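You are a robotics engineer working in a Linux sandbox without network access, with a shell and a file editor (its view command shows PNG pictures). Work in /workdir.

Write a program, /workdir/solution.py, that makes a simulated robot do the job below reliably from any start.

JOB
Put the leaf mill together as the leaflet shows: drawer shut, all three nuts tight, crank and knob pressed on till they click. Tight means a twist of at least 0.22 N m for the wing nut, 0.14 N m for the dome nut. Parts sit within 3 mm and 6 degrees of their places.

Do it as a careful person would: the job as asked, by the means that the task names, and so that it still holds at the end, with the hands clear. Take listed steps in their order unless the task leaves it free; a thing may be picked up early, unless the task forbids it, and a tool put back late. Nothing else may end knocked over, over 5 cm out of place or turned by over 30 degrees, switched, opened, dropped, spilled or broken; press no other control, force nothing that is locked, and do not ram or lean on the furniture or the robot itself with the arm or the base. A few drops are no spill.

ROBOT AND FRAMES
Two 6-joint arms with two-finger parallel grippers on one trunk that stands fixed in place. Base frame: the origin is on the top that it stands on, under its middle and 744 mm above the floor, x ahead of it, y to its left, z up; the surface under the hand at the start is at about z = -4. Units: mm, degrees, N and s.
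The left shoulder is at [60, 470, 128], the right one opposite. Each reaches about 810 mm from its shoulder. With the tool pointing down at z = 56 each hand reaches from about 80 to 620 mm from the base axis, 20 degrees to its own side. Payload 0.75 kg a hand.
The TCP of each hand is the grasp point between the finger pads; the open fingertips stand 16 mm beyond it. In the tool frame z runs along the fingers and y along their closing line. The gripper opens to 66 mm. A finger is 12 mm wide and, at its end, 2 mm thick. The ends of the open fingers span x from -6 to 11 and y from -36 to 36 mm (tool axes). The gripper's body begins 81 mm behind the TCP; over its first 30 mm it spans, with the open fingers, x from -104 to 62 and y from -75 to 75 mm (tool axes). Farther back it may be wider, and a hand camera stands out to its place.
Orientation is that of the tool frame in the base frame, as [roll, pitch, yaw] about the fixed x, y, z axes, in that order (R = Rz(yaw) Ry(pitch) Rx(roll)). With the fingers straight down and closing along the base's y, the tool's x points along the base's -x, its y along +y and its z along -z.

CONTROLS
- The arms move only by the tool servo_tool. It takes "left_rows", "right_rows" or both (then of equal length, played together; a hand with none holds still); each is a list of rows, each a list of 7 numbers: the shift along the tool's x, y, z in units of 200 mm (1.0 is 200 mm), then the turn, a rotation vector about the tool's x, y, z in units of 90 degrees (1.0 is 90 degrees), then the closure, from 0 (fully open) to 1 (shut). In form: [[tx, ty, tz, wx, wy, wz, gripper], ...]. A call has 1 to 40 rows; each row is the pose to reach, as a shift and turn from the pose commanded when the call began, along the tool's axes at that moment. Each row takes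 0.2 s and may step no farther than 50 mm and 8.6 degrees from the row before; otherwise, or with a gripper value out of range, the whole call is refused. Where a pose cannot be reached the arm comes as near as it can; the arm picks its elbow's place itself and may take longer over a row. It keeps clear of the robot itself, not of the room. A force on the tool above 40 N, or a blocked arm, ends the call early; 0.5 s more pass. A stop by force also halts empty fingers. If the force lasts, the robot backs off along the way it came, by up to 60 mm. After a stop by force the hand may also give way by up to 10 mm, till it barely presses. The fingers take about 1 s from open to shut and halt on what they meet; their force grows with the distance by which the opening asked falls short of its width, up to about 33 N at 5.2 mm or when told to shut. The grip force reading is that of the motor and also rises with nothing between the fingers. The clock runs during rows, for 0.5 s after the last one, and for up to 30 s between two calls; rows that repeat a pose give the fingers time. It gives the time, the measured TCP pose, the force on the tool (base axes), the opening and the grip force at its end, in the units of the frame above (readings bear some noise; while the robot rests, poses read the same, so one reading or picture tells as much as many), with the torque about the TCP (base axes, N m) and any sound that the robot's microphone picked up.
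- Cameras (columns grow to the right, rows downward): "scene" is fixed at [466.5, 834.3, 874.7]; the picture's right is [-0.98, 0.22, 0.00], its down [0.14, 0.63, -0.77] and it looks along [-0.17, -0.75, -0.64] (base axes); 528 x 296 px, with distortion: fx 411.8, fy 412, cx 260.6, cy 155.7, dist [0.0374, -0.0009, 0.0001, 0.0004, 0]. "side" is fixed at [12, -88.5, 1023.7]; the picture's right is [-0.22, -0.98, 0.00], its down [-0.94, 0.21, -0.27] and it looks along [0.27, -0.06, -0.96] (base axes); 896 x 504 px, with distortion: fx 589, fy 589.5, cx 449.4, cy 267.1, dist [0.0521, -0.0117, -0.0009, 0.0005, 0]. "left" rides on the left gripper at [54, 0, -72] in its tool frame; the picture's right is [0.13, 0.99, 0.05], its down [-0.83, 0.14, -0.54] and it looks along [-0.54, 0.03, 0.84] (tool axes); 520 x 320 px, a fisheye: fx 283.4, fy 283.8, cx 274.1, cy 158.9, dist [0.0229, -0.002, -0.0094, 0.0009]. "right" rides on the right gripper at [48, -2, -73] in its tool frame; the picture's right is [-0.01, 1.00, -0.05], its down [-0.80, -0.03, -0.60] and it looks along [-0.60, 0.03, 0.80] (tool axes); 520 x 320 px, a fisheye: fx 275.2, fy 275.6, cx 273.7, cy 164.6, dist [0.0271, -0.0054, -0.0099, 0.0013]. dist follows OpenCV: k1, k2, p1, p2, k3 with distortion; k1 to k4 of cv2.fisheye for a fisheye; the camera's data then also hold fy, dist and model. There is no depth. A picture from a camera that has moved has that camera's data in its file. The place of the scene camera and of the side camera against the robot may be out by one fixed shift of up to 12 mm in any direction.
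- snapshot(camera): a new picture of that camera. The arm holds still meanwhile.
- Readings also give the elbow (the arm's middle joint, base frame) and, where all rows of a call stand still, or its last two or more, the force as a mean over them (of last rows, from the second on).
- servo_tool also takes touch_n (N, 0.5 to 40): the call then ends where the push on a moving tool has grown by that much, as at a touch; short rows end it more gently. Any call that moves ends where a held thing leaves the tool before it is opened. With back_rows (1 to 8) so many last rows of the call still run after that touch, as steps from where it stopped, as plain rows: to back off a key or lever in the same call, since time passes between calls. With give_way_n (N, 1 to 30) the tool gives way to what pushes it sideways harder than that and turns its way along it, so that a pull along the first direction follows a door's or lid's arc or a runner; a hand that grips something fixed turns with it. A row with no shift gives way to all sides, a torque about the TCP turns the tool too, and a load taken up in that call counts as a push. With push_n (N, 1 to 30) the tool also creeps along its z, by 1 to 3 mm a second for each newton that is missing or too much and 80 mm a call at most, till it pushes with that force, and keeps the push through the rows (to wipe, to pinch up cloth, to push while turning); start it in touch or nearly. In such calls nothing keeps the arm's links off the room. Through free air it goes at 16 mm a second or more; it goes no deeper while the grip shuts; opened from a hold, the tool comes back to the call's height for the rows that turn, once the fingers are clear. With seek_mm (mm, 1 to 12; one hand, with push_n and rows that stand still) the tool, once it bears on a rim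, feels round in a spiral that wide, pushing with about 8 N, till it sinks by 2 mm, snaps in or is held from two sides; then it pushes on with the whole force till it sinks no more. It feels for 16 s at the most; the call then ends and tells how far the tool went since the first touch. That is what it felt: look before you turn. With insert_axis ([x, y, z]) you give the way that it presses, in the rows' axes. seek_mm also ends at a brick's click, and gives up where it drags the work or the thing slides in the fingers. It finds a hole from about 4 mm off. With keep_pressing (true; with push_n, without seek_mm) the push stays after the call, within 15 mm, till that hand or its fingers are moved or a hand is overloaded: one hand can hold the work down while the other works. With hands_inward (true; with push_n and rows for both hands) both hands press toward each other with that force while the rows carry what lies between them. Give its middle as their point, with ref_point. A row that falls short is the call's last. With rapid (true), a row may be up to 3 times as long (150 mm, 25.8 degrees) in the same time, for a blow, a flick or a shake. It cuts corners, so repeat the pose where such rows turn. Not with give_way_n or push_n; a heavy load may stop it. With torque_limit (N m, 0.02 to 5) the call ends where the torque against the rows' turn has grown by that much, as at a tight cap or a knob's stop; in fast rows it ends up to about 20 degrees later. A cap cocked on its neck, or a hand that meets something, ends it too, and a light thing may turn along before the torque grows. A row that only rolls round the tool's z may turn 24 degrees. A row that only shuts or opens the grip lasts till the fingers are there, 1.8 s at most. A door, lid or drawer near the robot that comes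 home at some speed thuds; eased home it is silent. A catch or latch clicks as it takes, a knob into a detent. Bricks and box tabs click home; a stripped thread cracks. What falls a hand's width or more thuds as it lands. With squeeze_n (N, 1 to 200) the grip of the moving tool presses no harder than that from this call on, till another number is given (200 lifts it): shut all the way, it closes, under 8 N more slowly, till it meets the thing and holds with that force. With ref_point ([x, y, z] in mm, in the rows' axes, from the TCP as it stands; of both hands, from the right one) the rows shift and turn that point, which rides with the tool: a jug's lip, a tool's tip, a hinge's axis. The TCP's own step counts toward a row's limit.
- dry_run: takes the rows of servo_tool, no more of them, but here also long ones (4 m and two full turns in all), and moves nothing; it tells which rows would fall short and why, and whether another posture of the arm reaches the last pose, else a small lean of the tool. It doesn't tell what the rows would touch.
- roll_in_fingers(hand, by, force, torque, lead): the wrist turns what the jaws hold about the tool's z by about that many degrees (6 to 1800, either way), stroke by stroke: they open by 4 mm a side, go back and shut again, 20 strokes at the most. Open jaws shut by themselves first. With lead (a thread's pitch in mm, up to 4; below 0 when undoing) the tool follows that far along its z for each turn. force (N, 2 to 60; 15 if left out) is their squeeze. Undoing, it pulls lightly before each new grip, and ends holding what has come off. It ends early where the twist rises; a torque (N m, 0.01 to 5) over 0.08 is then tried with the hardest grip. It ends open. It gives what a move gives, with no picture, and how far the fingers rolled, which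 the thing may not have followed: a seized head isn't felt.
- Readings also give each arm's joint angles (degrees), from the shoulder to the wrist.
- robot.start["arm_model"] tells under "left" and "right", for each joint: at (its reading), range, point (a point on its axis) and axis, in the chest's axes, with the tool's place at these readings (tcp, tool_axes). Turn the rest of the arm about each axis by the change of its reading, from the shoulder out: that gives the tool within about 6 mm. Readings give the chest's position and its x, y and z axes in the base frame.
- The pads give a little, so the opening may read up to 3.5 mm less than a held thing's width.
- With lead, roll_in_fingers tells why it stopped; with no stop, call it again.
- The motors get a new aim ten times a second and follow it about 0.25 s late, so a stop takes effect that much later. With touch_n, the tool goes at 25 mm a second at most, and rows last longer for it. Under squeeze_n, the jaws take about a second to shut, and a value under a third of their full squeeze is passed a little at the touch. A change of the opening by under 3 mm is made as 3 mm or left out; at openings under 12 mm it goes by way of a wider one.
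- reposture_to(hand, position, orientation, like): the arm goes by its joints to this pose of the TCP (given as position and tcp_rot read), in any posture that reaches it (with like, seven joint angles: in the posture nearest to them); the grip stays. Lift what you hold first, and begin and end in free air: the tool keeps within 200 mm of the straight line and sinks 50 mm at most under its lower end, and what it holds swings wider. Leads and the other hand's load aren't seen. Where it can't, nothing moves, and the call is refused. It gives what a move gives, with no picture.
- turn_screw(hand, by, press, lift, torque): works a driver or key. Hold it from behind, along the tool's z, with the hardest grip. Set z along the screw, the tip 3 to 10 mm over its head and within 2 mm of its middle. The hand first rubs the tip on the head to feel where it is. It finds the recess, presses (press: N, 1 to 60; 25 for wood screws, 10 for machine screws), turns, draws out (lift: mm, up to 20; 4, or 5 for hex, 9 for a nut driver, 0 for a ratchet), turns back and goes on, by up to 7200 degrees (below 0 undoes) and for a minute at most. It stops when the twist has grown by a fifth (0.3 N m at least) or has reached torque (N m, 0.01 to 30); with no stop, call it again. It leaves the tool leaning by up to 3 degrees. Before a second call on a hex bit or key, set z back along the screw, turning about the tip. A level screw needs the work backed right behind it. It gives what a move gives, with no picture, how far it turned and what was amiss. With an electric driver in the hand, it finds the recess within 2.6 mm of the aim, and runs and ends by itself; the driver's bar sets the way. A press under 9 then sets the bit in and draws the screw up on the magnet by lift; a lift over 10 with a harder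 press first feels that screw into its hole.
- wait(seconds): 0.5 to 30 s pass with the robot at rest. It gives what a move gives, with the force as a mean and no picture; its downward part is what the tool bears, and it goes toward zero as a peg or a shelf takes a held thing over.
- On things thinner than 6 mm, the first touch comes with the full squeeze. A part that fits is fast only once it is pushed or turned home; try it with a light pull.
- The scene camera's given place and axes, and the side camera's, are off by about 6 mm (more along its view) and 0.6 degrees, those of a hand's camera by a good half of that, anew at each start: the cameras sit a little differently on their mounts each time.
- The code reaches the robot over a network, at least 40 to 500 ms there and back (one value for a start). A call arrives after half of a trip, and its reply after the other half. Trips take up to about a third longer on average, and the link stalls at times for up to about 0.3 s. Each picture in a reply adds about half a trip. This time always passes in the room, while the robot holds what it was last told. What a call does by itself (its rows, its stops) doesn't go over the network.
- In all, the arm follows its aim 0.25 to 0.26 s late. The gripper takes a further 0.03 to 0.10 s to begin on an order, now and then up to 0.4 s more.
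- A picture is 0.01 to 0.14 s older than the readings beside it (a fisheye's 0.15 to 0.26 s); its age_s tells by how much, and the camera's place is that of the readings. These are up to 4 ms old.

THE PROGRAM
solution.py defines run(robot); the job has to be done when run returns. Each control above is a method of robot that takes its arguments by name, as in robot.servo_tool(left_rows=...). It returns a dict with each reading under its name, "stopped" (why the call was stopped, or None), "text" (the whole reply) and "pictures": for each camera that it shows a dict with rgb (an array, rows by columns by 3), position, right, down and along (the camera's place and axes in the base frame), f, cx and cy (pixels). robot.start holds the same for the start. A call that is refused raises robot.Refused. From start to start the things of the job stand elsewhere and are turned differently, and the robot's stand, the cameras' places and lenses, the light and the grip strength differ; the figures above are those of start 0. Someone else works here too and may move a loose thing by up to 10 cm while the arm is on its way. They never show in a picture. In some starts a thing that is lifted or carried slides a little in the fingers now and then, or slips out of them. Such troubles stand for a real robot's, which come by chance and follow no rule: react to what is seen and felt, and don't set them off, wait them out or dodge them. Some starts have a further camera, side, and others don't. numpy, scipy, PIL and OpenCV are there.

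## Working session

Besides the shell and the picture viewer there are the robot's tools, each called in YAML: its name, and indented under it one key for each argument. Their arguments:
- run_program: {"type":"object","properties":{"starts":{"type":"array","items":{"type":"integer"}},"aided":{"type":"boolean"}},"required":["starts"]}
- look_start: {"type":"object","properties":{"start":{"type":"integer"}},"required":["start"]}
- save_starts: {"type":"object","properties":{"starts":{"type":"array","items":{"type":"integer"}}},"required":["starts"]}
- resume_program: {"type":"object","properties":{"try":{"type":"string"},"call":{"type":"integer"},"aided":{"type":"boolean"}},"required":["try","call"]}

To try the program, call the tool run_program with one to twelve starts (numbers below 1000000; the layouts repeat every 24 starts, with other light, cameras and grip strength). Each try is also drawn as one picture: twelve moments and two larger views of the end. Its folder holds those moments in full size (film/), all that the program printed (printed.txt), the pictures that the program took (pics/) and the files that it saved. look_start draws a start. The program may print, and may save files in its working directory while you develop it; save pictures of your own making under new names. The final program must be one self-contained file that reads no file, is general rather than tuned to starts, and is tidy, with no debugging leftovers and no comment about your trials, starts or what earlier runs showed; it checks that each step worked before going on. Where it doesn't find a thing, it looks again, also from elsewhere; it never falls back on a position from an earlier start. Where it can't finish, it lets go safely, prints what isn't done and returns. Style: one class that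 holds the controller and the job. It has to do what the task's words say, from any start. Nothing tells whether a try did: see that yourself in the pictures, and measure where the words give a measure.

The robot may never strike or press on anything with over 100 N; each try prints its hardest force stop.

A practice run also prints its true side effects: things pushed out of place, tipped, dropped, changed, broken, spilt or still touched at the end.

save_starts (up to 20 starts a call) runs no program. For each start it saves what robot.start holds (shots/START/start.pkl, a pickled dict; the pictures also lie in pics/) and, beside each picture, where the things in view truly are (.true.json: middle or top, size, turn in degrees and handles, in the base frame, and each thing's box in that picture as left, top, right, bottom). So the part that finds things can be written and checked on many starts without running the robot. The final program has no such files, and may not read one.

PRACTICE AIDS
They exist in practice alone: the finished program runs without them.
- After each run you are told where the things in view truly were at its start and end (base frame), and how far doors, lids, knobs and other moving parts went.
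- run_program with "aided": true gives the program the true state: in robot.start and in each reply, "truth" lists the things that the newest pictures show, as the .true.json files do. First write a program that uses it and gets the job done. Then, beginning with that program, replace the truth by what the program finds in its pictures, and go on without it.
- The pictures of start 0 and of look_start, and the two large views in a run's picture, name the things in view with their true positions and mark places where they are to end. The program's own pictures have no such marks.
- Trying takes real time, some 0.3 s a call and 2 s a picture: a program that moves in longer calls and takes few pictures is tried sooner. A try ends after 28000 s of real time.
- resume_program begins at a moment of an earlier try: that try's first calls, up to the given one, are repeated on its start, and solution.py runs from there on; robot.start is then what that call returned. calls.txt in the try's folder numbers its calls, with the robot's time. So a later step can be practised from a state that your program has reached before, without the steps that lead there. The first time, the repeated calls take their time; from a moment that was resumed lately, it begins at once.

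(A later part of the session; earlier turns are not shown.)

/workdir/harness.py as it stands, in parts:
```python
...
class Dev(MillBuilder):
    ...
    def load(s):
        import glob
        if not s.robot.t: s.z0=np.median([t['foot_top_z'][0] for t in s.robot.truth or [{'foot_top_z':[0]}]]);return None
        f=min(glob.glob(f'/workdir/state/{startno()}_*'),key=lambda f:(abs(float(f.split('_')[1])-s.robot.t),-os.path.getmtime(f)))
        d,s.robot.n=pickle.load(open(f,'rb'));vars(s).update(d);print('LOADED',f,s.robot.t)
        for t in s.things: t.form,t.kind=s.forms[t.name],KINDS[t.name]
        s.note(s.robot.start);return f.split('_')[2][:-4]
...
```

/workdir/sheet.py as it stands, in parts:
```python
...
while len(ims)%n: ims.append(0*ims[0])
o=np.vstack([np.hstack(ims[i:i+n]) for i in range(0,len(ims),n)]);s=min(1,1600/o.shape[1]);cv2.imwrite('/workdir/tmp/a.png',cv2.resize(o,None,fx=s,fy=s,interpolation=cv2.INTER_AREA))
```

run_program:
  starts: [87,88,89,90,91,92]

```text
start 87: the program ran to its end; ended at 3558 s after 1544 calls; force stops 1, the hardest at 42 N; side effects: none; picture: runs/048_start87/film.png
truly, at the start (base frame, mm): powder drawer middle [216.0, 17.0, 22.0], turned -119.0 degrees; foot bearing middle [320.0, -330.0, 11.0], turned -80.0 degrees; spindle middle [475.0, -445.0, 77.0], turned -70.0 degrees; cone burr middle [166.0, -356.0, 12.0], turned -111.0 degrees; ring burr middle [73.0, -316.0, 13.0], turned -87.0 degrees; spacer middle [133.0, 155.0, 13.0], turned -122.0 degrees; spacer middle [351.0, 76.0, 13.0], turned -113.0 degrees; clamp plate middle [437.0, -91.0, 15.0], turned 60.0 degrees; copper hopper middle [458.0, 67.0, 28.0], turned -106.0 degrees; bearing bar middle [366.0, -319.0,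 7.0], turned -91.0 degrees; flanged bush middle [269.0, -388.0, 7.0], turned -94.0 degrees; nylon collar middle [185.0, -194.0, 5.0], turned -111.0 degrees; wing nut middle [299.0, 120.0, 10.0], turned -100.0 degrees; wing nut middle [338.0, 128.0, 10.0], turned -103.0 degrees; crank middle [450.0, -294.0, 15.0], turned -93.0 degrees; dome nut middle [206.0, -420.0, 10.0], turned -88.0 degrees
truly, at the end (base frame, mm): powder drawer middle [300.0, -134.0, 34.0], turned -95.0 degrees; foot bearing middle [320.0, -136.0, 71.0], turned -67.0 degrees; spindle middle [320.0, -136.0, 137.0], turned -20.0 degrees; cone burr middle [319.0, -135.0, 96.0], turned 22.0 degrees; ring burr middle [320.0, -136.0, 87.0], turned 129.0 degrees; spacer middle [326.0, -62.0, 87.0], turned -126.0 degrees; spacer middle [313.0, -210.0, 87.0], turned -174.0 degrees; clamp plate middle [320.0, -135.0, 105.0], turned 85.0 degrees; copper hopper middle [319.0, -134.0, 131.0], turned -36.0 degrees; bearing bar middle [320.0, -135.0, 159.0], turned -96.0 degrees; flanged bush middle [320.0, -135.0, 168.0], turned -41.0 degrees; nylon collar middle [320.0, -135.0, 181.0], turned -171.0 degrees; wing nut middle [313.0, -210.0, 120.0], turned -148.0 degrees; wing nut middle [327.0, -61.0, 120.0], turned -138.0 degrees; crank middle [316.0, -175.0, 203.0], turned -95.0 degrees; dome nut middle [319.0, -136.0, 210.0], turned 145.0 degrees
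Trouble: the hand was stopped on its way.
Trouble: the clamp plate isn't where it was.
Trouble: the hand was stopped on its way.
Trouble: the clamp plate isn't where it was.
Trouble: the wing nut isn't where it was.
The mill is put together: wing nut at 0.48 N m, wing nut at 0.47 N m, crank clicked, dome nut at 0.39 N m, knob clicked.

start 88: the program ran to its end; ended at 3183 s after 1478 calls; force stops 1, the hardest at 40 N; side effects: none; picture: runs/048_start88/film.png
truly, at the start (base frame, mm): powder drawer middle [225.0, 113.0, 22.0], turned -78.0 degrees; foot bearing middle [216.0, -101.0, 10.0], turned -138.0 degrees; spindle middle [416.0, -424.0, 80.0], turned -8.0 degrees; cone burr middle [159.0, -191.0, 11.0], turned -89.0 degrees; ring burr middle [92.0, -301.0, 12.0], turned -118.0 degrees; spacer middle [338.0, 232.0, 12.0], turned -118.0 degrees; spacer middle [229.0, 251.0, 12.0], turned -102.0 degrees; clamp plate middle [448.0, -15.0, 14.0], turned 88.0 degrees; copper hopper middle [412.0, 159.0, 28.0], turned -117.0 degrees; bearing bar middle [391.0, -228.0, 6.0], turned -112.0 degrees; flanged bush middle [232.0, -334.0, 5.0], turned -91.0 degrees; nylon collar middle [309.0, -256.0, 4.0], turned -73.0 degrees; wing nut middle [189.0, 194.0, 9.0], turned -96.0 degrees; wing nut middle [280.0, 228.0, 9.0], turned -115.0 degrees; crank middle [433.0, -309.0, 14.0], turned -78.0 degrees; dome nut middle [206.0, -300.0, 8.0], turned -100.0 degrees
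truly, at the end (base frame, mm): powder drawer middle [295.0, -96.0, 35.0], turned -92.0 degrees; foot bearing middle [316.0, -97.0, 74.0], turned -70.0 degrees; spindle middle [317.0, -97.0, 143.0], turned 34.0 degrees; cone burr middle [317.0, -97.0, 100.0], turned -79.0 degrees; ring burr middle [316.0, -97.0, 91.0], turned 88.0 degrees; spacer middle [313.0, -177.0, 91.0], turned -177.0 degrees; spacer middle [320.0, -18.0, 91.0], turned -150.0 degrees; clamp plate middle [316.0, -97.0, 110.0], turned 88.0 degrees; copper hopper middle [316.0, -97.0, 137.0], turned -151.0 degrees; bearing bar middle [317.0, -98.0, 167.0], turned -92.0 degrees; flanged bush middle [317.0, -97.0, 176.0], turned -92.0 degrees; nylon collar middle [318.0, -97.0, 190.0], turned 42.0 degrees; wing nut middle [313.0, -176.0, 125.0], turned 81.0 degrees; wing nut middle [320.0, -18.0, 125.0], turned 79.0 degrees; crank middle [317.0, -140.0, 213.0], turned -92.0 degrees; dome nut middle [318.0, -98.0, 221.0], turned -158.0 degrees
Trouble: the hand was stopped on its way.
Trouble: the foot bearing isn't where it was.
The mill is put together: wing nut at 0.60 N m, wing nut at 0.52 N m, crank clicked, dome nut at 0.28 N m, knob clicked.

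start 89: the program ran to its end; ended at 3536 s after 1516 calls; force stops 0; side effects: none; picture: runs/048_start89/film.png
truly, at the start (base frame, mm): powder drawer middle [247.0, 55.0, 16.0], turned -74.0 degrees; foot bearing middle [218.0, -140.0, 6.0], turned -39.0 degrees; spindle middle [539.0, -392.0, 71.0], turned -121.0 degrees; cone burr middle [273.0, -311.0, 7.0], turned -40.0 degrees; ring burr middle [335.0, -379.0, 8.0], turned -111.0 degrees; spacer middle [191.0, 193.0, 8.0], turned -60.0 degrees; spacer middle [122.0, 239.0, 8.0], turned -107.0 degrees; clamp plate middle [468.0, -26.0, 10.0], turned 79.0 degrees; copper hopper middle [432.0, 139.0, 22.0], turned -47.0 degrees; bearing bar middle [430.0, -274.0, 2.0], turned -76.0 degrees; flanged bush middle [297.0, -232.0, 1.0], turned -46.0 degrees; nylon collar middle [291.0, -177.0, 0.0], turned -91.0 degrees; wing nut middle [293.0, 192.0, 4.0], turned -111.0 degrees; wing nut middle [356.0, 212.0, 4.0], turned -87.0 degrees; crank middle [501.0, -211.0, 10.0], turned -82.0 degrees; dome nut middle [372.0, -429.0, 4.0], turned -57.0 degrees
truly, at the end (base frame, mm): powder drawer middle [340.0, -101.0, 28.0], turned -85.0 degrees; foot bearing middle [359.0, -101.0, 65.0], turned -53.0 degrees; spindle middle [360.0, -102.0, 131.0], turned -72.0 degrees; cone burr middle [360.0, -101.0, 90.0], turned 9.0 degrees; ring burr middle [359.0, -101.0, 81.0], turned -46.0 degrees; spacer middle [366.0, -175.0, 81.0], turned -86.0 degrees; spacer middle [353.0, -26.0, 81.0], turned -118.0 degrees; clamp plate middle [359.0, -100.0, 99.0], turned 95.0 degrees; copper hopper middle [358.0, -101.0, 125.0], turned -86.0 degrees; bearing bar middle [361.0, -102.0, 153.0],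 turned 96.0 degrees; flanged bush middle [361.0, -103.0, 162.0], turned 132.0 degrees; nylon collar middle [361.0, -103.0, 175.0], turned 104.0 degrees; wing nut middle [366.0, -175.0, 114.0], turned -129.0 degrees; wing nut middle [353.0, -26.0, 114.0], turned -136.0 degrees; crank middle [365.0, -144.0, 196.0], turned -84.0 degrees; dome nut middle [361.0, -104.0, 204.0], turned -161.0 degrees
The mill is put together: wing nut at 0.54 N m, wing nut at 0.49 N m, crank clicked, dome nut at 0.29 N m, knob clicked.

start 90: the program ran to its end; ended at 3403 s after 1635 calls; force stops 1, the hardest at 40 N; side effects: none; picture: runs/048_start90/film.png
truly, at the start (base frame, mm): powder drawer middle [170.0, -21.0, 15.0], turned -80.0 degrees; foot bearing middle [52.0, -165.0, 5.0], turned -77.0 degrees; spindle middle [434.0, -476.0, 66.0], turned -144.0 degrees; cone burr middle [294.0, 191.0, 6.0], turned -88.0 degrees; ring burr middle [70.0, -332.0, 7.0], turned -122.0 degrees; spacer middle [166.0, 66.0, 7.0], turned -68.0 degrees; spacer middle [190.0, 144.0, 7.0], turned -94.0 degrees; clamp plate middle [410.0, -113.0, 9.0], turned 114.0 degrees; copper hopper middle [437.0, 91.0, 20.0], turned -89.0 degrees; bearing bar middle [285.0, -364.0, 1.0], turned -127.0 degrees; flanged bush middle [246.0, -306.0, 1.0], turned -121.0 degrees; nylon collar middle [206.0, -297.0, -1.0], turned -54.0 degrees; wing nut middle [361.0, 55.0, 3.0], turned -102.0 degrees; wing nut middle [154.0, -229.0, 3.0], turned -128.0 degrees; crank middle [374.0, -359.0, 8.0], turned -132.0 degrees; dome nut middle [171.0, -397.0, 3.0], turned -99.0 degrees
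truly, at the end (base frame, mm): powder drawer middle [268.0, -165.0, 26.0], turned -97.0 degrees; foot bearing middle [286.0, -167.0, 60.0], turned -107.0 degrees; spindle middle [286.0, -169.0, 122.0], turned -84.0 degrees; cone burr middle [286.0, -167.0, 84.0], turned -111.0 degrees; ring burr middle [287.0, -166.0, 75.0], turned 81.0 degrees; spacer middle [278.0, -236.0, 75.0], turned -105.0 degrees; spacer middle [295.0, -97.0, 75.0], turned -100.0 degrees; clamp plate middle [287.0, -166.0, 92.0], turned 83.0 degrees; copper hopper middle [286.0, -167.0, 116.0], turned -121.0 degrees; bearing bar middle [287.0, -168.0, 142.0], turned -100.0 degrees; flanged bush middle [286.0, -169.0, 150.0], turned 44.0 degrees; nylon collar middle [286.0, -169.0, 163.0], turned -67.0 degrees; wing nut middle [294.0, -98.0, 106.0], turned 98.0 degrees; wing nut middle [278.0, -236.0, 106.0], turned -74.0 degrees; crank middle [282.0, -207.0, 183.0], turned -96.0 degrees; dome nut middle [286.0, -170.0, 190.0], turned -65.0 degrees
Trouble: the bearing bar isn't straight.
Trouble: the bearing bar isn't straight.
Trouble: the bearing bar isn't straight.
Stopped, as the bearing bar isn't straight. Not done: straightening.

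start 91: the program ran to its end; ended at 3825 s after 1235 calls; force stops 0; side effects: none; picture: runs/048_start91/film.png
truly, at the start (base frame, mm): powder drawer middle [208.0, 32.0, 23.0], turned -77.0 degrees; foot bearing middle [160.0, 178.0, 12.0], turned -134.0 degrees; spindle middle [435.0, -477.0, 80.0], turned -39.0 degrees; cone burr middle [91.0, -234.0, 13.0], turned -142.0 degrees; ring burr middle [216.0, -448.0, 14.0], turned -109.0 degrees; spacer middle [387.0, 146.0, 14.0], turned -100.0 degrees; spacer middle [169.0, -287.0, 14.0], turned -77.0 degrees; clamp plate middle [432.0, -153.0, 16.0], turned 75.0 degrees; copper hopper middle [474.0, 107.0, 29.0], turned -124.0 degrees; bearing bar middle [381.0, -323.0, 8.0], turned -103.0 degrees; flanged bush middle [307.0, -331.0, 7.0], turned -92.0 degrees; nylon collar middle [172.0, -348.0, 6.0], turned -99.0 degrees; wing nut middle [320.0, 141.0, 10.0], turned -90.0 degrees; wing nut middle [349.0, 64.0, 10.0], turned -115.0 degrees; crank middle [449.0, -347.0, 16.0], turned -88.0 degrees; dome nut middle [210.0, -329.0, 10.0], turned -99.0 degrees
truly, at the end (base frame, mm): powder drawer middle [208.0, 32.0, 23.0], turned -77.0 degrees; foot bearing middle [160.0, 178.0, 12.0], turned -134.0 degrees; spindle middle [435.0, -477.0, 80.0], turned -39.0 degrees; cone burr middle [0.0, -225.0, 13.0], turned -138.0 degrees; ring burr middle [216.0, -448.0, 14.0], turned -109.0 degrees; spacer middle [387.0, 146.0, 14.0], turned -100.0 degrees; spacer middle [169.0, -287.0, 14.0], turned -77.0 degrees; clamp plate middle [432.0, -153.0, 16.0], turned 75.0 degrees; copper hopper middle [474.0, 107.0, 29.0], turned -124.0 degrees; bearing bar middle [381.0, -323.0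, 8.0], turned -103.0 degrees; flanged bush middle [307.0, -331.0, 7.0], turned -92.0 degrees; nylon collar middle [172.0, -348.0, 6.0], turned -99.0 degrees; wing nut middle [320.0, 141.0, 10.0], turned -90.0 degrees; wing nut middle [349.0, 64.0, 10.0], turned -115.0 degrees; crank middle [449.0, -347.0, 16.0], turned -88.0 degrees; dome nut middle [210.0, -329.0, 10.0], turned -99.0 degrees
Trouble: the cone burr isn't where it was.
Trouble: the cone burr isn't found.
Trouble: the cone burr isn't found.
Trouble: the cone burr isn't found.
Trouble: the cone burr isn't found.
Trouble: the cone burr isn't found.
Trouble: the cone burr isn't found.
Trouble: the cone burr isn't found.
Trouble: the cone burr isn't found.
Stopped, as the cone burr isn't found. Not done: drawer, foot bearing, spindle, cone burr, ring burr, spacer, spacer, clamp plate, wing nut, wing nut, hopper, bearing bar, flanged bush, nylon collar, crank, dome nut, knob, straightening.

start 92: the program ran to its end; ended at 1313 s after 533 calls; force stops 0; side effects: none; picture: runs/048_start92/film.png
truly, at the start (base frame, mm): powder drawer middle [209.0, 73.0, 22.0], turned -107.0 degrees; foot bearing middle [134.0, -184.0, 10.0], turned -114.0 degrees; spindle middle [529.0, -402.0, 80.0], turned -109.0 degrees; cone burr middle [206.0, -188.0, 11.0], turned -93.0 degrees; ring burr middle [138.0, -322.0, 12.0], turned -90.0 degrees; spacer middle [308.0, 95.0, 12.0], turned -79.0 degrees; spacer middle [129.0, 193.0, 12.0], turned -55.0 degrees; clamp plate middle [432.0, -30.0, 14.0], turned -80.0 degrees; copper hopper middle [402.0, 135.0, 28.0], turned -108.0 degrees; bearing bar middle [356.0, -283.0, 6.0], turned -63.0 degrees; flanged bush middle [212.0, -102.0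, 5.0], turned -42.0 degrees; nylon collar middle [268.0, -285.0, 4.0], turned -71.0 degrees; wing nut middle [304.0, 226.0, 9.0], turned -91.0 degrees; wing nut middle [287.0, 154.0, 9.0], turned -108.0 degrees; crank middle [461.0, -268.0, 14.0], turned -109.0 degrees; dome nut middle [222.0, -341.0, 8.0], turned -77.0 degrees
truly, at the end (base frame, mm): powder drawer middle [300.0, -94.0, 34.0], turned -92.0 degrees; foot bearing middle [361.0, -114.0, 90.0], turned -79.0 degrees; spindle middle [427.0, -132.0, 44.0], turned -149.0 degrees; cone burr middle [321.0, -103.0, 87.0], turned -9.0 degrees; ring burr middle [138.0, -322.0, 12.0], turned -90.0 degrees; spacer middle [308.0, 95.0, 12.0], turned -79.0 degrees; spacer middle [129.0, 193.0, 12.0], turned -55.0 degrees; clamp plate middle [432.0, -30.0, 14.0], turned -80.0 degrees; copper hopper middle [402.0, 135.0, 28.0], turned -108.0 degrees; bearing bar middle [356.0, -354.0, 6.0], turned -63.0 degrees; flanged bush middle [191.0, -260.0, 5.0], turned -74.0 degrees; nylon collar middle [268.0, -285.0, 4.0], turned -71.0 degrees; wing nut middle [304.0, 226.0, 9.0], turned -91.0 degrees; wing nut middle [287.0, 154.0, 9.0], turned -108.0 degrees; crank middle [461.0, -268.0, 14.0], turned -109.0 degrees; dome nut middle [222.0, -341.0, 8.0], turned -77.0 degrees
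Trouble: the bearing bar isn't where it was.
Trouble: the spindle isn't seen.
Trouble: the spindle isn't seen.
Trouble: the spindle isn't seen.
Trouble: the spindle isn't seen.
Trouble: the spindle isn't seen.
Trouble: the spindle isn't seen.
Trouble: the spindle isn't seen.
Trouble: the spindle isn't seen.
Trouble: the spindle isn't seen.
Stopped, as the spindle isn't seen. Not done: ring burr, spacer, spacer, clamp plate, wing nut, wing nut, hopper, bearing bar, flanged bush, nylon collar, crank, dome nut, knob, straightening.
```

```bash
cd /workdir; cp solution.py tmp/solution_048.py; ls runs/048_start92; ls runs/048_start92/pics | wc -l; ls runs/048_start92/pics | tail -4; sed -n '1,3p;400,404p' runs/048_start92/calls.txt | cut -c1-250; du -sh runs
```

```text
calls.txt
film
film.png
pics
printed.txt
solution.py
278
584_right.json
584_right.png
587_right.json
587_right.png
1 3.5 s servo_tool
2 6.5 s servo_tool
3 6.8 s snapshot
400 968.2 s servo_tool
401 970.0 s servo_tool
402 972.5 s servo_tool
403 972.8 s snapshot
404 978.0 s servo_tool
8.5G	runs
```

View /workdir/runs/048_start92/film.png

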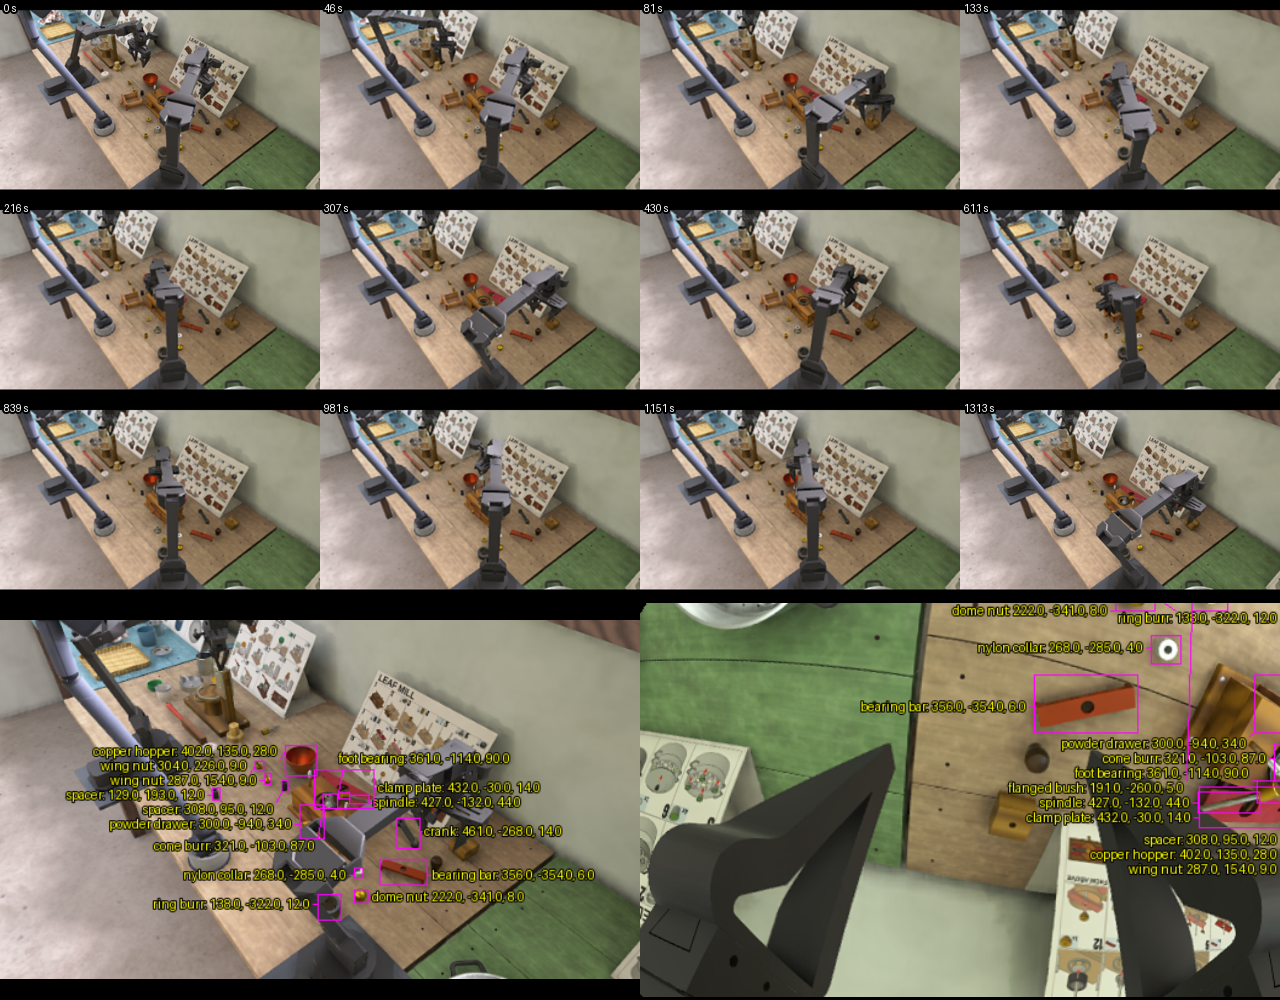

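```bash
cd /workdir && cat > ps.py <<'EOF'
# ps.py RUNDIR first last [step] : sheet of the program's pictures; with 'l' lists camera places
import sys,glob,cv2,json,numpy as np
d='/workdir/runs/'+sys.argv[1];a,b=int(sys.argv[2]),int(sys.argv[3])
F=sorted((int(f.split('/')[-1].split('_')[0]),f) for f in glob.glob(d+'/pics/*.png'));F=[x for x in F if a<=x[0]<=b]
if sys.argv[-1]=='l':
    print(' '.join(f"{n}:{[round(x) for x in json.load(open(f[:-3]+'json'))['position']]}".replace(' ','') for n,f in F));sys.exit()
F=F[::int(sys.argv[4]) if len(sys.argv)>4 else 1];ims=[]
for n,f in F:
    im=cv2.resize(cv2.imread(f),(390,240),interpolation=cv2.INTER_AREA);cv2.putText(im,f"{n} {[round(x) for x in json.load(open(f[:-3]+'json'))['position']]}",(3,14),0,.5,(0,255,255));ims.append(im)
while len(ims)%4: ims.append(0*ims[0])
cv2.imwrite('/workdir/tmp/a.png',np.vstack([np.hstack(ims[i:i+4]) for i in range(0,len(ims),4)]))
EOF
python ps.py 048_start92 270 480 l
```

```text
279:[187,-92,171] 282:[276,-175,188] 284:[118,-232,134] 291:[119,-230,119] 295:[283,-126,185] 318:[277,-164,177] 321:[244,-64,177] 324:[442,-397,250] 326:[518,-313,250] 328:[476,-398,269] 336:[476,-398,199] 338:[475,-398,218] 341:[290,-136,278] 439:[273,-170,313] 441:[236,-61,313] 443:[251,-149,312] 445:[253,-36,312] 448:[135,-229,108] 453:[134,-225,94] 457:[326,-168,314]
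```

```bash
cd /workdir && python ps.py 048_start92 291 445; awk '$1>=290 && $1<=440 {printf "%s:%s ", $1,$2}' runs/048_start92/calls.txt | cut -c1-1500
```

```text
290:761.8 291:764.4 292:764.8 293:769.3 294:773.8 295:774.1 296:776.4 297:777.9 298:779.3 299:781.8 300:783.8 301:785.6 302:787.1 303:788.5 304:789.9 305:792.1 306:794.1 307:795.6 308:797.6 309:799.6 310:801.1 311:803.1 312:805.1 313:806.5 314:808.6 315:810.6 316:812.0 317:814.0 318:816.1 319:817.5 320:819.7 321:821.5 322:823.0 323:824.5 324:826.6 325:828.6 326:830.1 327:832.1 328:834.0 329:835.4 330:836.9 331:839.0 332:841.0 333:842.5 334:844.5 335:846.9 336:848.3 337:850.4 338:852.3 339:853.7 340:855.1 341:856.6 342:858.0 343:860.0 344:861.9 345:863.4 346:864.8 347:866.4 348:867.8 349:869.2 350:871.3 351:873.6 352:875.0 353:877.1 354:879.0 355:880.5 356:882.5 357:884.3 358:885.8 359:887.2 360:889.2 361:891.2 362:892.7 363:894.7 364:896.6 365:898.0 366:899.9 367:902.1 368:903.6 369:905.6 370:907.5 371:909.0 372:910.4 373:911.9 374:913.9 375:915.8 376:917.2 377:918.7 378:920.1 379:922.2 380:924.1 381:925.6 382:927.7 383:929.9 384:931.5 385:932.9 386:935.1 387:939.1 388:940.9 389:941.3 390:945.7 391:946.1 392:950.5 393:950.8 394:955.2 395:955.6 396:961.2 397:962.9 398:963.3 399:965.9 400:968.2 401:970.0 402:972.5 403:972.8 404:978.0 405:980.8 406:981.1 407:983.4 408:985.4 409:987.6 410:990.0 411:992.3 412:994.4 413:996.6 414:998.7 415:1000.8 416:1002.8 417:1008.0 418:1010.5 419:1012.6 420:1014.6 421:1016.6 422:1018.5 423:1021.8 424:1024.4 425:1026.2 426:1027.7 427:1030.8 428:1033.0 429:1035.2 430:1036.7 431:1038.1 432:1043.0 433:1044.7 434:1049.0 435:1050.6 436:1050.9 437:1056
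```

View /workdir/tmp/a.png

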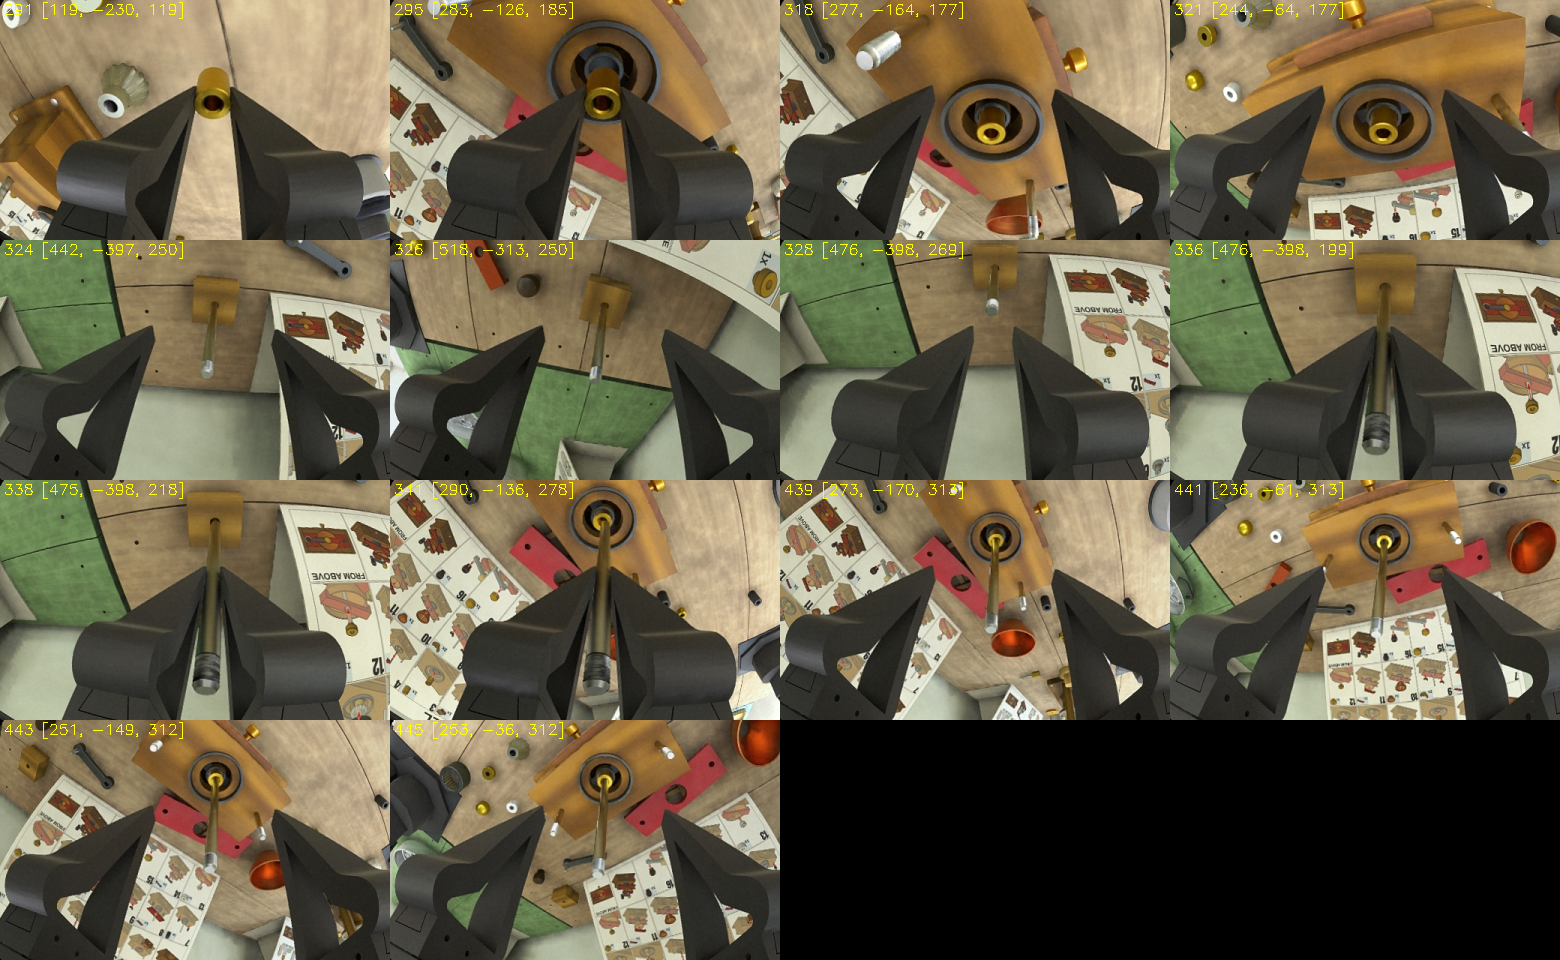

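```bash
cd /workdir && python ps.py 048_start92 446 520 l; python ps.py 048_start92 446 510; awk '$1>=396 && $1<=450 {printf "%s:%s%s ", $1,$2,($4=="snapshot"?"P":"")}' runs/048_start92/calls.txt | cut -c1-1500
```

```text
448:[135,-229,108] 453:[134,-225,94] 457:[326,-168,314] 488:[297,-195,186] 491:[218,-94,188] 493:[252,-148,313] 495:[254,-37,312] 497:[252,-147,312] 499:[254,-36,312] 501:[250,-149,312] 504:[254,-37,312] 506:[251,-148,313] 508:[254,-36,312] 511:[251,-149,313] 514:[253,-36,312] 517:[250,-149,312] 520:[254,-36,312]
396:961.2 397:962.9 398:963.3P 399:965.9 400:968.2 401:970.0 402:972.5 403:972.8P 404:978.0 405:980.8 406:981.1P 407:983.4 408:985.4 409:987.6 410:990.0 411:992.3 412:994.4 413:996.6 414:998.7 415:1000.8 416:1002.8 417:1008.0 418:1010.5 419:1012.6 420:1014.6 421:1016.6 422:1018.5 423:1021.8 424:1024.4 425:1026.2 426:1027.7 427:1030.8 428:1033.0 429:1035.2 430:1036.7 431:1038.1 432:1043.0 433:1044.7 434:1049.0 435:1050.6 436:1050.9P 437:1056.1 438:1057.5 439:1057.9P 440:1062.8 441:1063.1P 442:1067.5 443:1067.9P 444:1072.9 445:1073.2P 446:1077.6 447:1078.0P 448:1086.6 449:1087.0P 450:1091.4 
```

View /workdir/tmp/a.png

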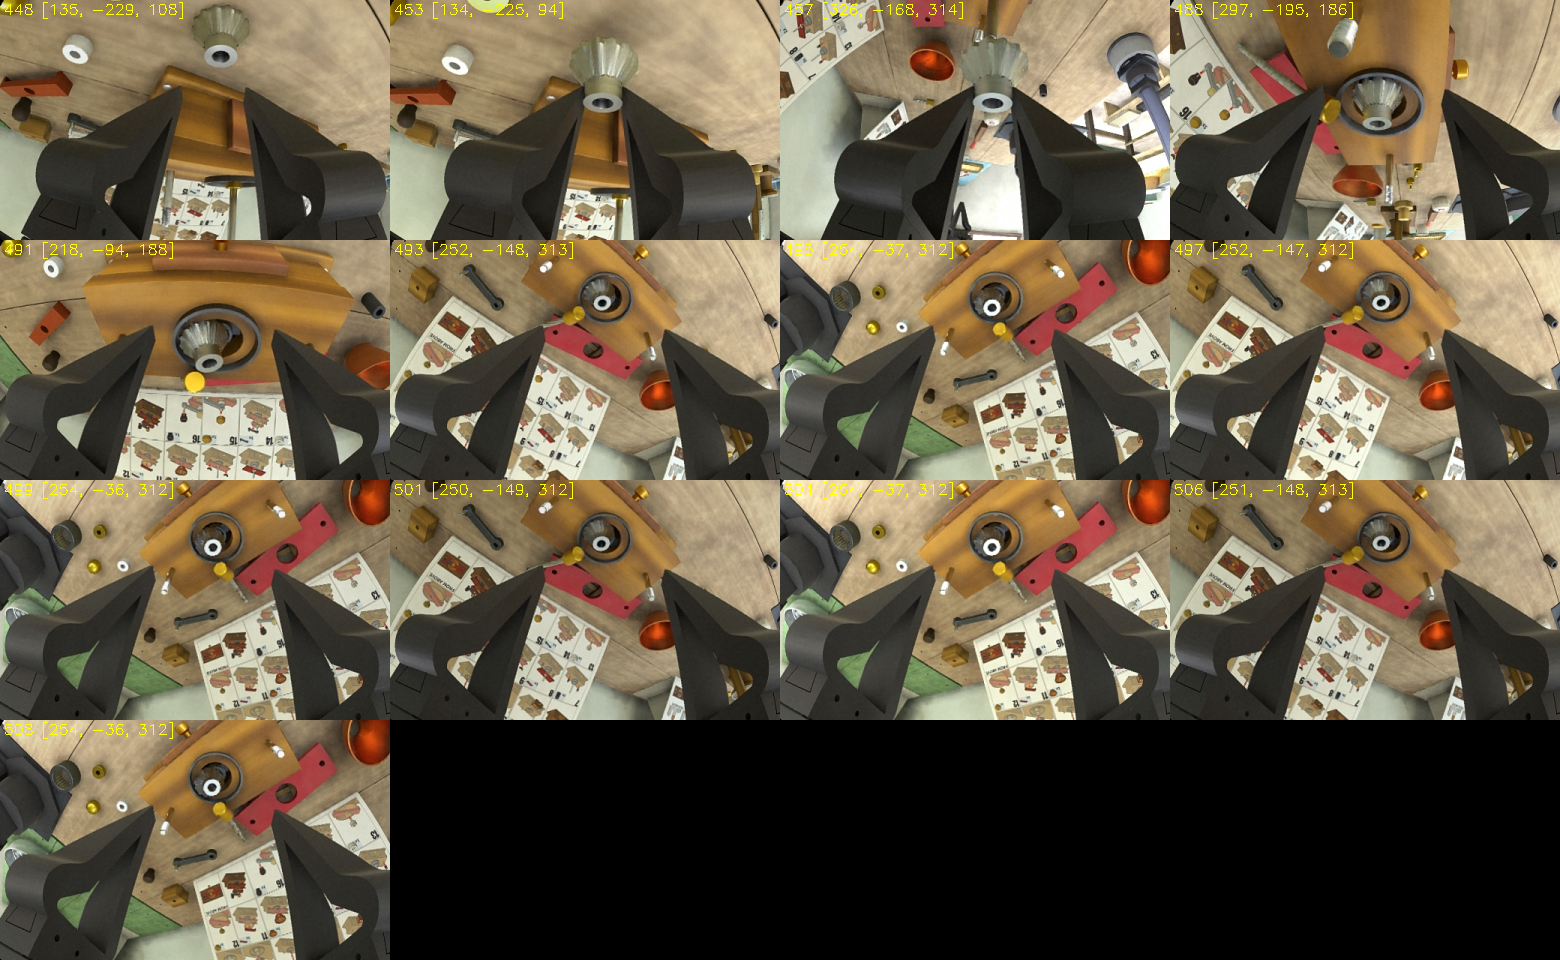

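```bash
cd /workdir && python - <<'EOF'
import cv2,numpy as np,json
d='runs/048_start92/pics/'
ims=[cv2.resize(cv2.imread(d+f'{n}_right.png')[:,180:400],None,fx=2.2,fy=2.2,interpolation=cv2.INTER_CUBIC) for n in (448,453,457)]
cv2.imwrite('tmp/a.png',np.hstack(ims))
for n in (341,445,448,453,457): j=json.load(open(d+f'{n}_right.json'));print(n,{k:np.round(j[k],2).tolist() for k in('position','right','along')})
EOF
```

```text
341 {'position': [290.3, -136.4, 277.5], 'right': [-0.86, 0.51, -0.07], 'along': [0.37, 0.52, -0.77]}
445 {'position': [252.9, -36.5, 312.1], 'right': [0.63, 0.77, -0.09], 'along': [0.46, -0.45, -0.76]}
448 {'position': [134.7, -228.8, 107.6], 'right': [-0.47, 0.88, -0.08], 'along': [0.82, 0.4, -0.41]}
453 {'position': [134.1, -225.0, 94.1], 'right': [-0.47, 0.88, -0.09], 'along': [0.82, 0.4, -0.4]}
457 {'position': [325.8, -167.7, 314.3], 'right': [-0.97, -0.21, -0.13], 'along': [-0.14, 0.89, -0.44]}
```

View /workdir/tmp/a.png

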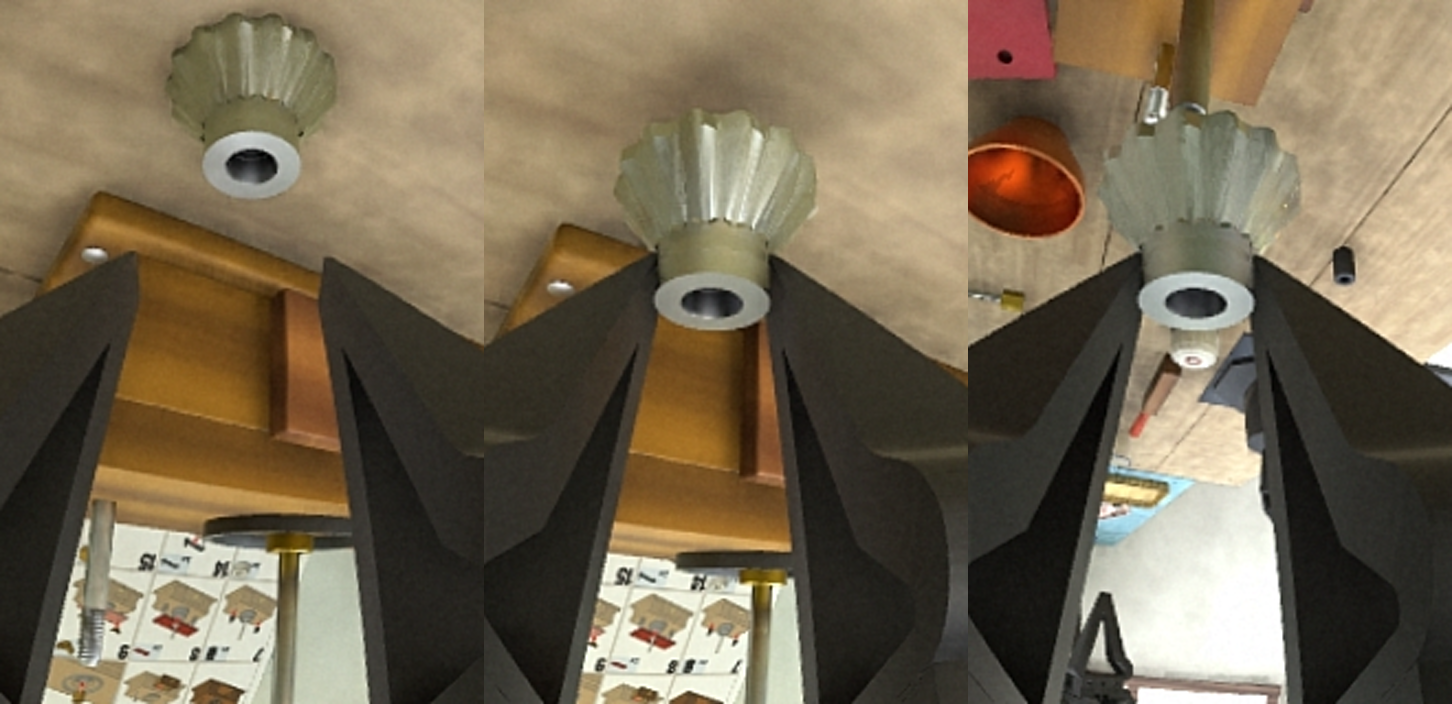

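```bash
cd /workdir && sed -n '/^LOOKOUTS/,/^PARKED/p' src/b_calib.py; grep -n "^PARKED" -A2 src/b_calib.py; grep -n "JOINT_RANGE =" -A2 src/a_geom.py; python ps.py 048_start91 135 215 l; python ps.py 048_start90 1560 1900 l; sed -n 1,75p src/f_find.py
```

```text
LOOKOUTS = {
    "left": [(405, 100, 220, -50, 0, 8), (330, 20, 215, -110, -5, -8), (200, -10, 210, -10, -12, 6),
             (150, 70, 260, -75, -14, -8), (210, 170, 200, -160, -15, 10), (300, 160, 265, -40, -13, -5),
             (400, 160, 200, 45, -20, -10), (440, 240, 230, -105, -17, 8), (290, 210, 200, 30, -10, 12),
             (130, 190, 215, -10, -10, -8), (220, 290, 230, -130, -16, -6), (340, 300, 250, -45, -10, 10),
             (300, 380, 310, -20, 0, 0)],
    "right": [(480, -480, 230, -20, -18, 5), (480, -360, 260, -85, -10, -8), (360, -500, 215, 80, -20, -6),
              (300, -470, 235, -80, -12, 8), (260, -400, 200, 140, -8, -6), (230, -330, 215, -100, -10, 10),
              (340, -370, 270, 10, -15, 0), (440, -290, 210, 110, -15, 8), (450, -190, 225, 25, -12, -8),
              (310, -250, 200, -40, -16, 10), (170, -270, 230, 140, -12, -10), (150, -180, 200, 40, -14, 8),
              (170, -70, 215, 0, -6, -8), (270, -140, 265, 65, -12, 0), (390, -70, 220, 130, -10, 6),
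              (300, -20, 205, -45, -14, -10), (290, -190, 205, 160, -18, 10)]}
PARKED = {"left": pose((300, 380, 310), hand_axes(-20)), "right": pose((300, -470, 270), hand_axes(10))}
18:PARKED = {"left": pose((300, 380, 310), hand_axes(-20)), "right": pose((300, -470, 270), hand_axes(10))}
19-CALIBRATION_ROUNDS = ((22, (10, 6, 4, 2, 2, 1)), (6, (2, 1, 0.5)), (3, (0.5, 0.4, 0.3)))
20-
98:JOINT_RANGE = np.array([[-170, -100, 26, -170, 15, -170], [170, 66, 173, 170, 122, 170]])
99-JOINT_GIVE = np.array([0.7, 0.19, 0.23, 0.6, 0.5, 7.0])  # degrees for each N m
100-
135:[315,-409,138] 138:[103,-218,122] 142:[204,-436,136] 145:[323,-545,122] 149:[378,-369,148] 154:[248,103,124] 158:[283,129,125] 161:[256,33,128] 164:[370,230,125] 167:[311,213,125] 169:[60,179,126] 175:[111,-288,227] 177:[76,-74,257] 180:[350,-254,231] 182:[176,-311,142] 185:[247,-295,206] 188:[-71,-285,206] 191:[180,-87,208] 195:[100,-319,250] 198:[311,-538,114] 203:[218,-252,116] 207:[343,-486,115] 209:[325,-439,144] 214:[216,-232,144]
1560:[224,-292,305] 1563:[356,-282,302] 1575:[225,-292,305] 1578:[355,-283,304] 1588:[224,-292,303] 1591:[356,-284,304] 1604:[201,-266,305] 1607:[216,-136,304] 1617:[225,-292,304] 1620:[356,-283,301] 1630:[224,-292,305] 1633:[355,-283,304] 1643:[225,-292,305] 1646:[356,-283,302] 1656:[200,-266,305] 1659:[215,-136,304] 1673:[224,-293,304] 1676:[356,-283,302] 1686:[224,-292,304] 1689:[356,-283,304] 1691:[261,-259,267] 1694:[369,-214,267] 1697:[262,-258,265] 1700:[370,-214,262] 1703:[262,-259,265] 1706:[370,-212,262]


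# ---------------------------------------------------------------- searching the table

TABLE = (20, -610), (620, 350)  # the corners of the part that is searched


class Chart:
    """The edges that many views agree on, as seen from above on level planes."""

    STEP = 1.4

    def __init__(self, views, height, low, high):
        self.low, self.height, self.fields, self.layers = np.array(low[:2], float), height, [], {}
        self.size = tuple(cv2.getOptimalDFTSize(int(side / self.STEP)) for side in np.subtract(high[:2], low[:2]))
        for view in views:
            eye = view.pose[:3, 3]
            coarse = table_grid(eye - 480, eye + 480, 16, height)
            seen = coarse[self.weight(view, coarse, project(view, coarse)) > 0]
            if len(seen):
                grid = table_grid(seen.min(0) - 16, seen.max(0) + 16, self.STEP, height)
                pixels = project(view, grid)
                rgb, weight = sample(view.rgb, pixels), 3000 * self.weight(view, grid, pixels)[..., None]
                edges = edge_field(rgb)
                self.fields.append((eye, grid[0, 0, :2].copy(), [np.dstack([values * weight, weight]).astype(np.int16) for values in (
                    edges[..., :2] / (edges[..., 2:] + FAINT_EDGE ** 2), tints(rgb, view))]))

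    @staticmethod
    def weight(view, grid, pixels):
        offset = grid - view.pose[:3, 3]
        distance = np.linalg.norm(offset, axis=-1)
        return sample(view.clear, pixels, cv2.INTER_NEAREST) * np.clip(-offset[..., 2] / distance - 0.5, 0, 0.3) * (
            1000 / np.maximum(distance, 150))

    def mean(self, which, height):
        """The views' mean of the edges (0) or the tints (1) at that height."""
        total = np.zeros((*self.size[::-1], 3 + which), np.float32)
        for eye, corner, fields in self.fields:
            zoom = (eye[2] - height) / (eye[2] - self.height)
            shift = (eye[:2] + (corner - eye[:2]) * zoom - self.low) / self.STEP
            total += cv2.warpAffine(fields[which], np.c_[np.eye(2) * zoom, shift], self.size)
        return total[..., :-1] / (total[..., -1:] + 200)

    def layer(self, height):
        """The spectrum of the edges at that height."""
        if height not in self.layers:
            self.layers = dict(list(self.layers.items())[-7:])
            self.layers[height] = fft2(self.mean(0, height) @ np.complex64([1, 1j]))
        return self.layers[height]

    def stencil(self, places, values):
        """The spectrum that gathers a layer's values from these places (x + iy) around each spot."""
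        kernel, at = np.zeros(self.size[::-1], np.complex64), np.round(-places / self.STEP)
        np.add.at(kernel, (at.imag.astype(int) % self.size[1], at.real.astype(int) % self.size[0]), values)
        return fft2(kernel)

    def spots(self, thing, rest, yaws, count):
        """The likeliest poses of a thing that rests like this, turned by one of the yaws."""
        form, up = thing.form, rest[2, :3]
        first, second = form.first @ up > 0.01, form.second @ up > 0.01
        chosen = np.flatnonzero(((first != second) | (first & form.sharp)) & (np.abs(form.along @ up) < 0.8))
        lifted = form.points[chosen] + 0.8 * unit(form.first[chosen] + form.second[chosen])
        chosen = chosen[~is_solid(form, lifted[:, None] + up * RAY_STEPS[:, None]).any(1)]
        points, core = apply(rest, form.points[chosen] * thing.scale), apply(rest, form.core * thing.scale)
        along = form.along[chosen] @ rest[:3, :3].T
        bands = np.round((points[:, 2].max() - points[:, 2]) / 5).astype(int)
        parallels, stands = (np.abs(unit(along[:, :2]) @ unit(along[:, :2]).T) > 0.94).sum(1), rest[2, 2] > 0.9999
        weights = parallels ** (-1.0 if stands else -0.4)
        sizes = np.bincount(bands, weights)
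        groups = [bands == band for band in np.argsort(-sizes)[:3 if stands else 7] if sizes[band] > 0.2 * sizes.max()]
        weights /= weights @ np.sum(groups, axis=0)
        wrong = fft2(np.minimum(colour_penalty(thing, self.mean(1, np.percentile(core[:, 2], 75))), 0.5).astype(np.float32))
        best, best_yaw = np.full(self.size[::-1], -1.0), np.zeros(self.size[::-1])
        for yaw in yaws:
            flat = np.array([1, 1j, 0]) * np.exp(1j * np.radians(yaw))
```

```bash
cd /workdir && python ps.py 048_start91 175 195; cp tmp/a.png tmp/b.png; python ps.py 048_start90 1670 1706; python -c "
import cv2,numpy as np
cv2.imwrite('tmp/a.png',np.vstack([cv2.imread('tmp/b.png'),cv2.imread('tmp/a.png')[:480]]))"; python ps.py 048_start90 1400 1560 l
```

```text
1403:[225,-292,305] 1406:[357,-284,304] 1409:[233,-311,308] 1411:[334,-308,306] 1422:[199,-159,266] 1425:[263,-258,267] 1435:[261,-259,265] 1438:[198,-162,266] 1440:[200,-265,305] 1443:[216,-136,304] 1453:[225,-293,305] 1456:[356,-283,302] 1465:[225,-292,304] 1468:[356,-283,301] 1479:[201,-267,305] 1482:[215,-135,304] 1492:[225,-292,304] 1495:[356,-283,303] 1505:[224,-293,304] 1508:[355,-283,304] 1521:[225,-292,304] 1524:[355,-284,304] 1533:[201,-266,304] 1536:[215,-136,304] 1548:[224,-292,305] 1551:[356,-284,303] 1560:[224,-292,305]
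```

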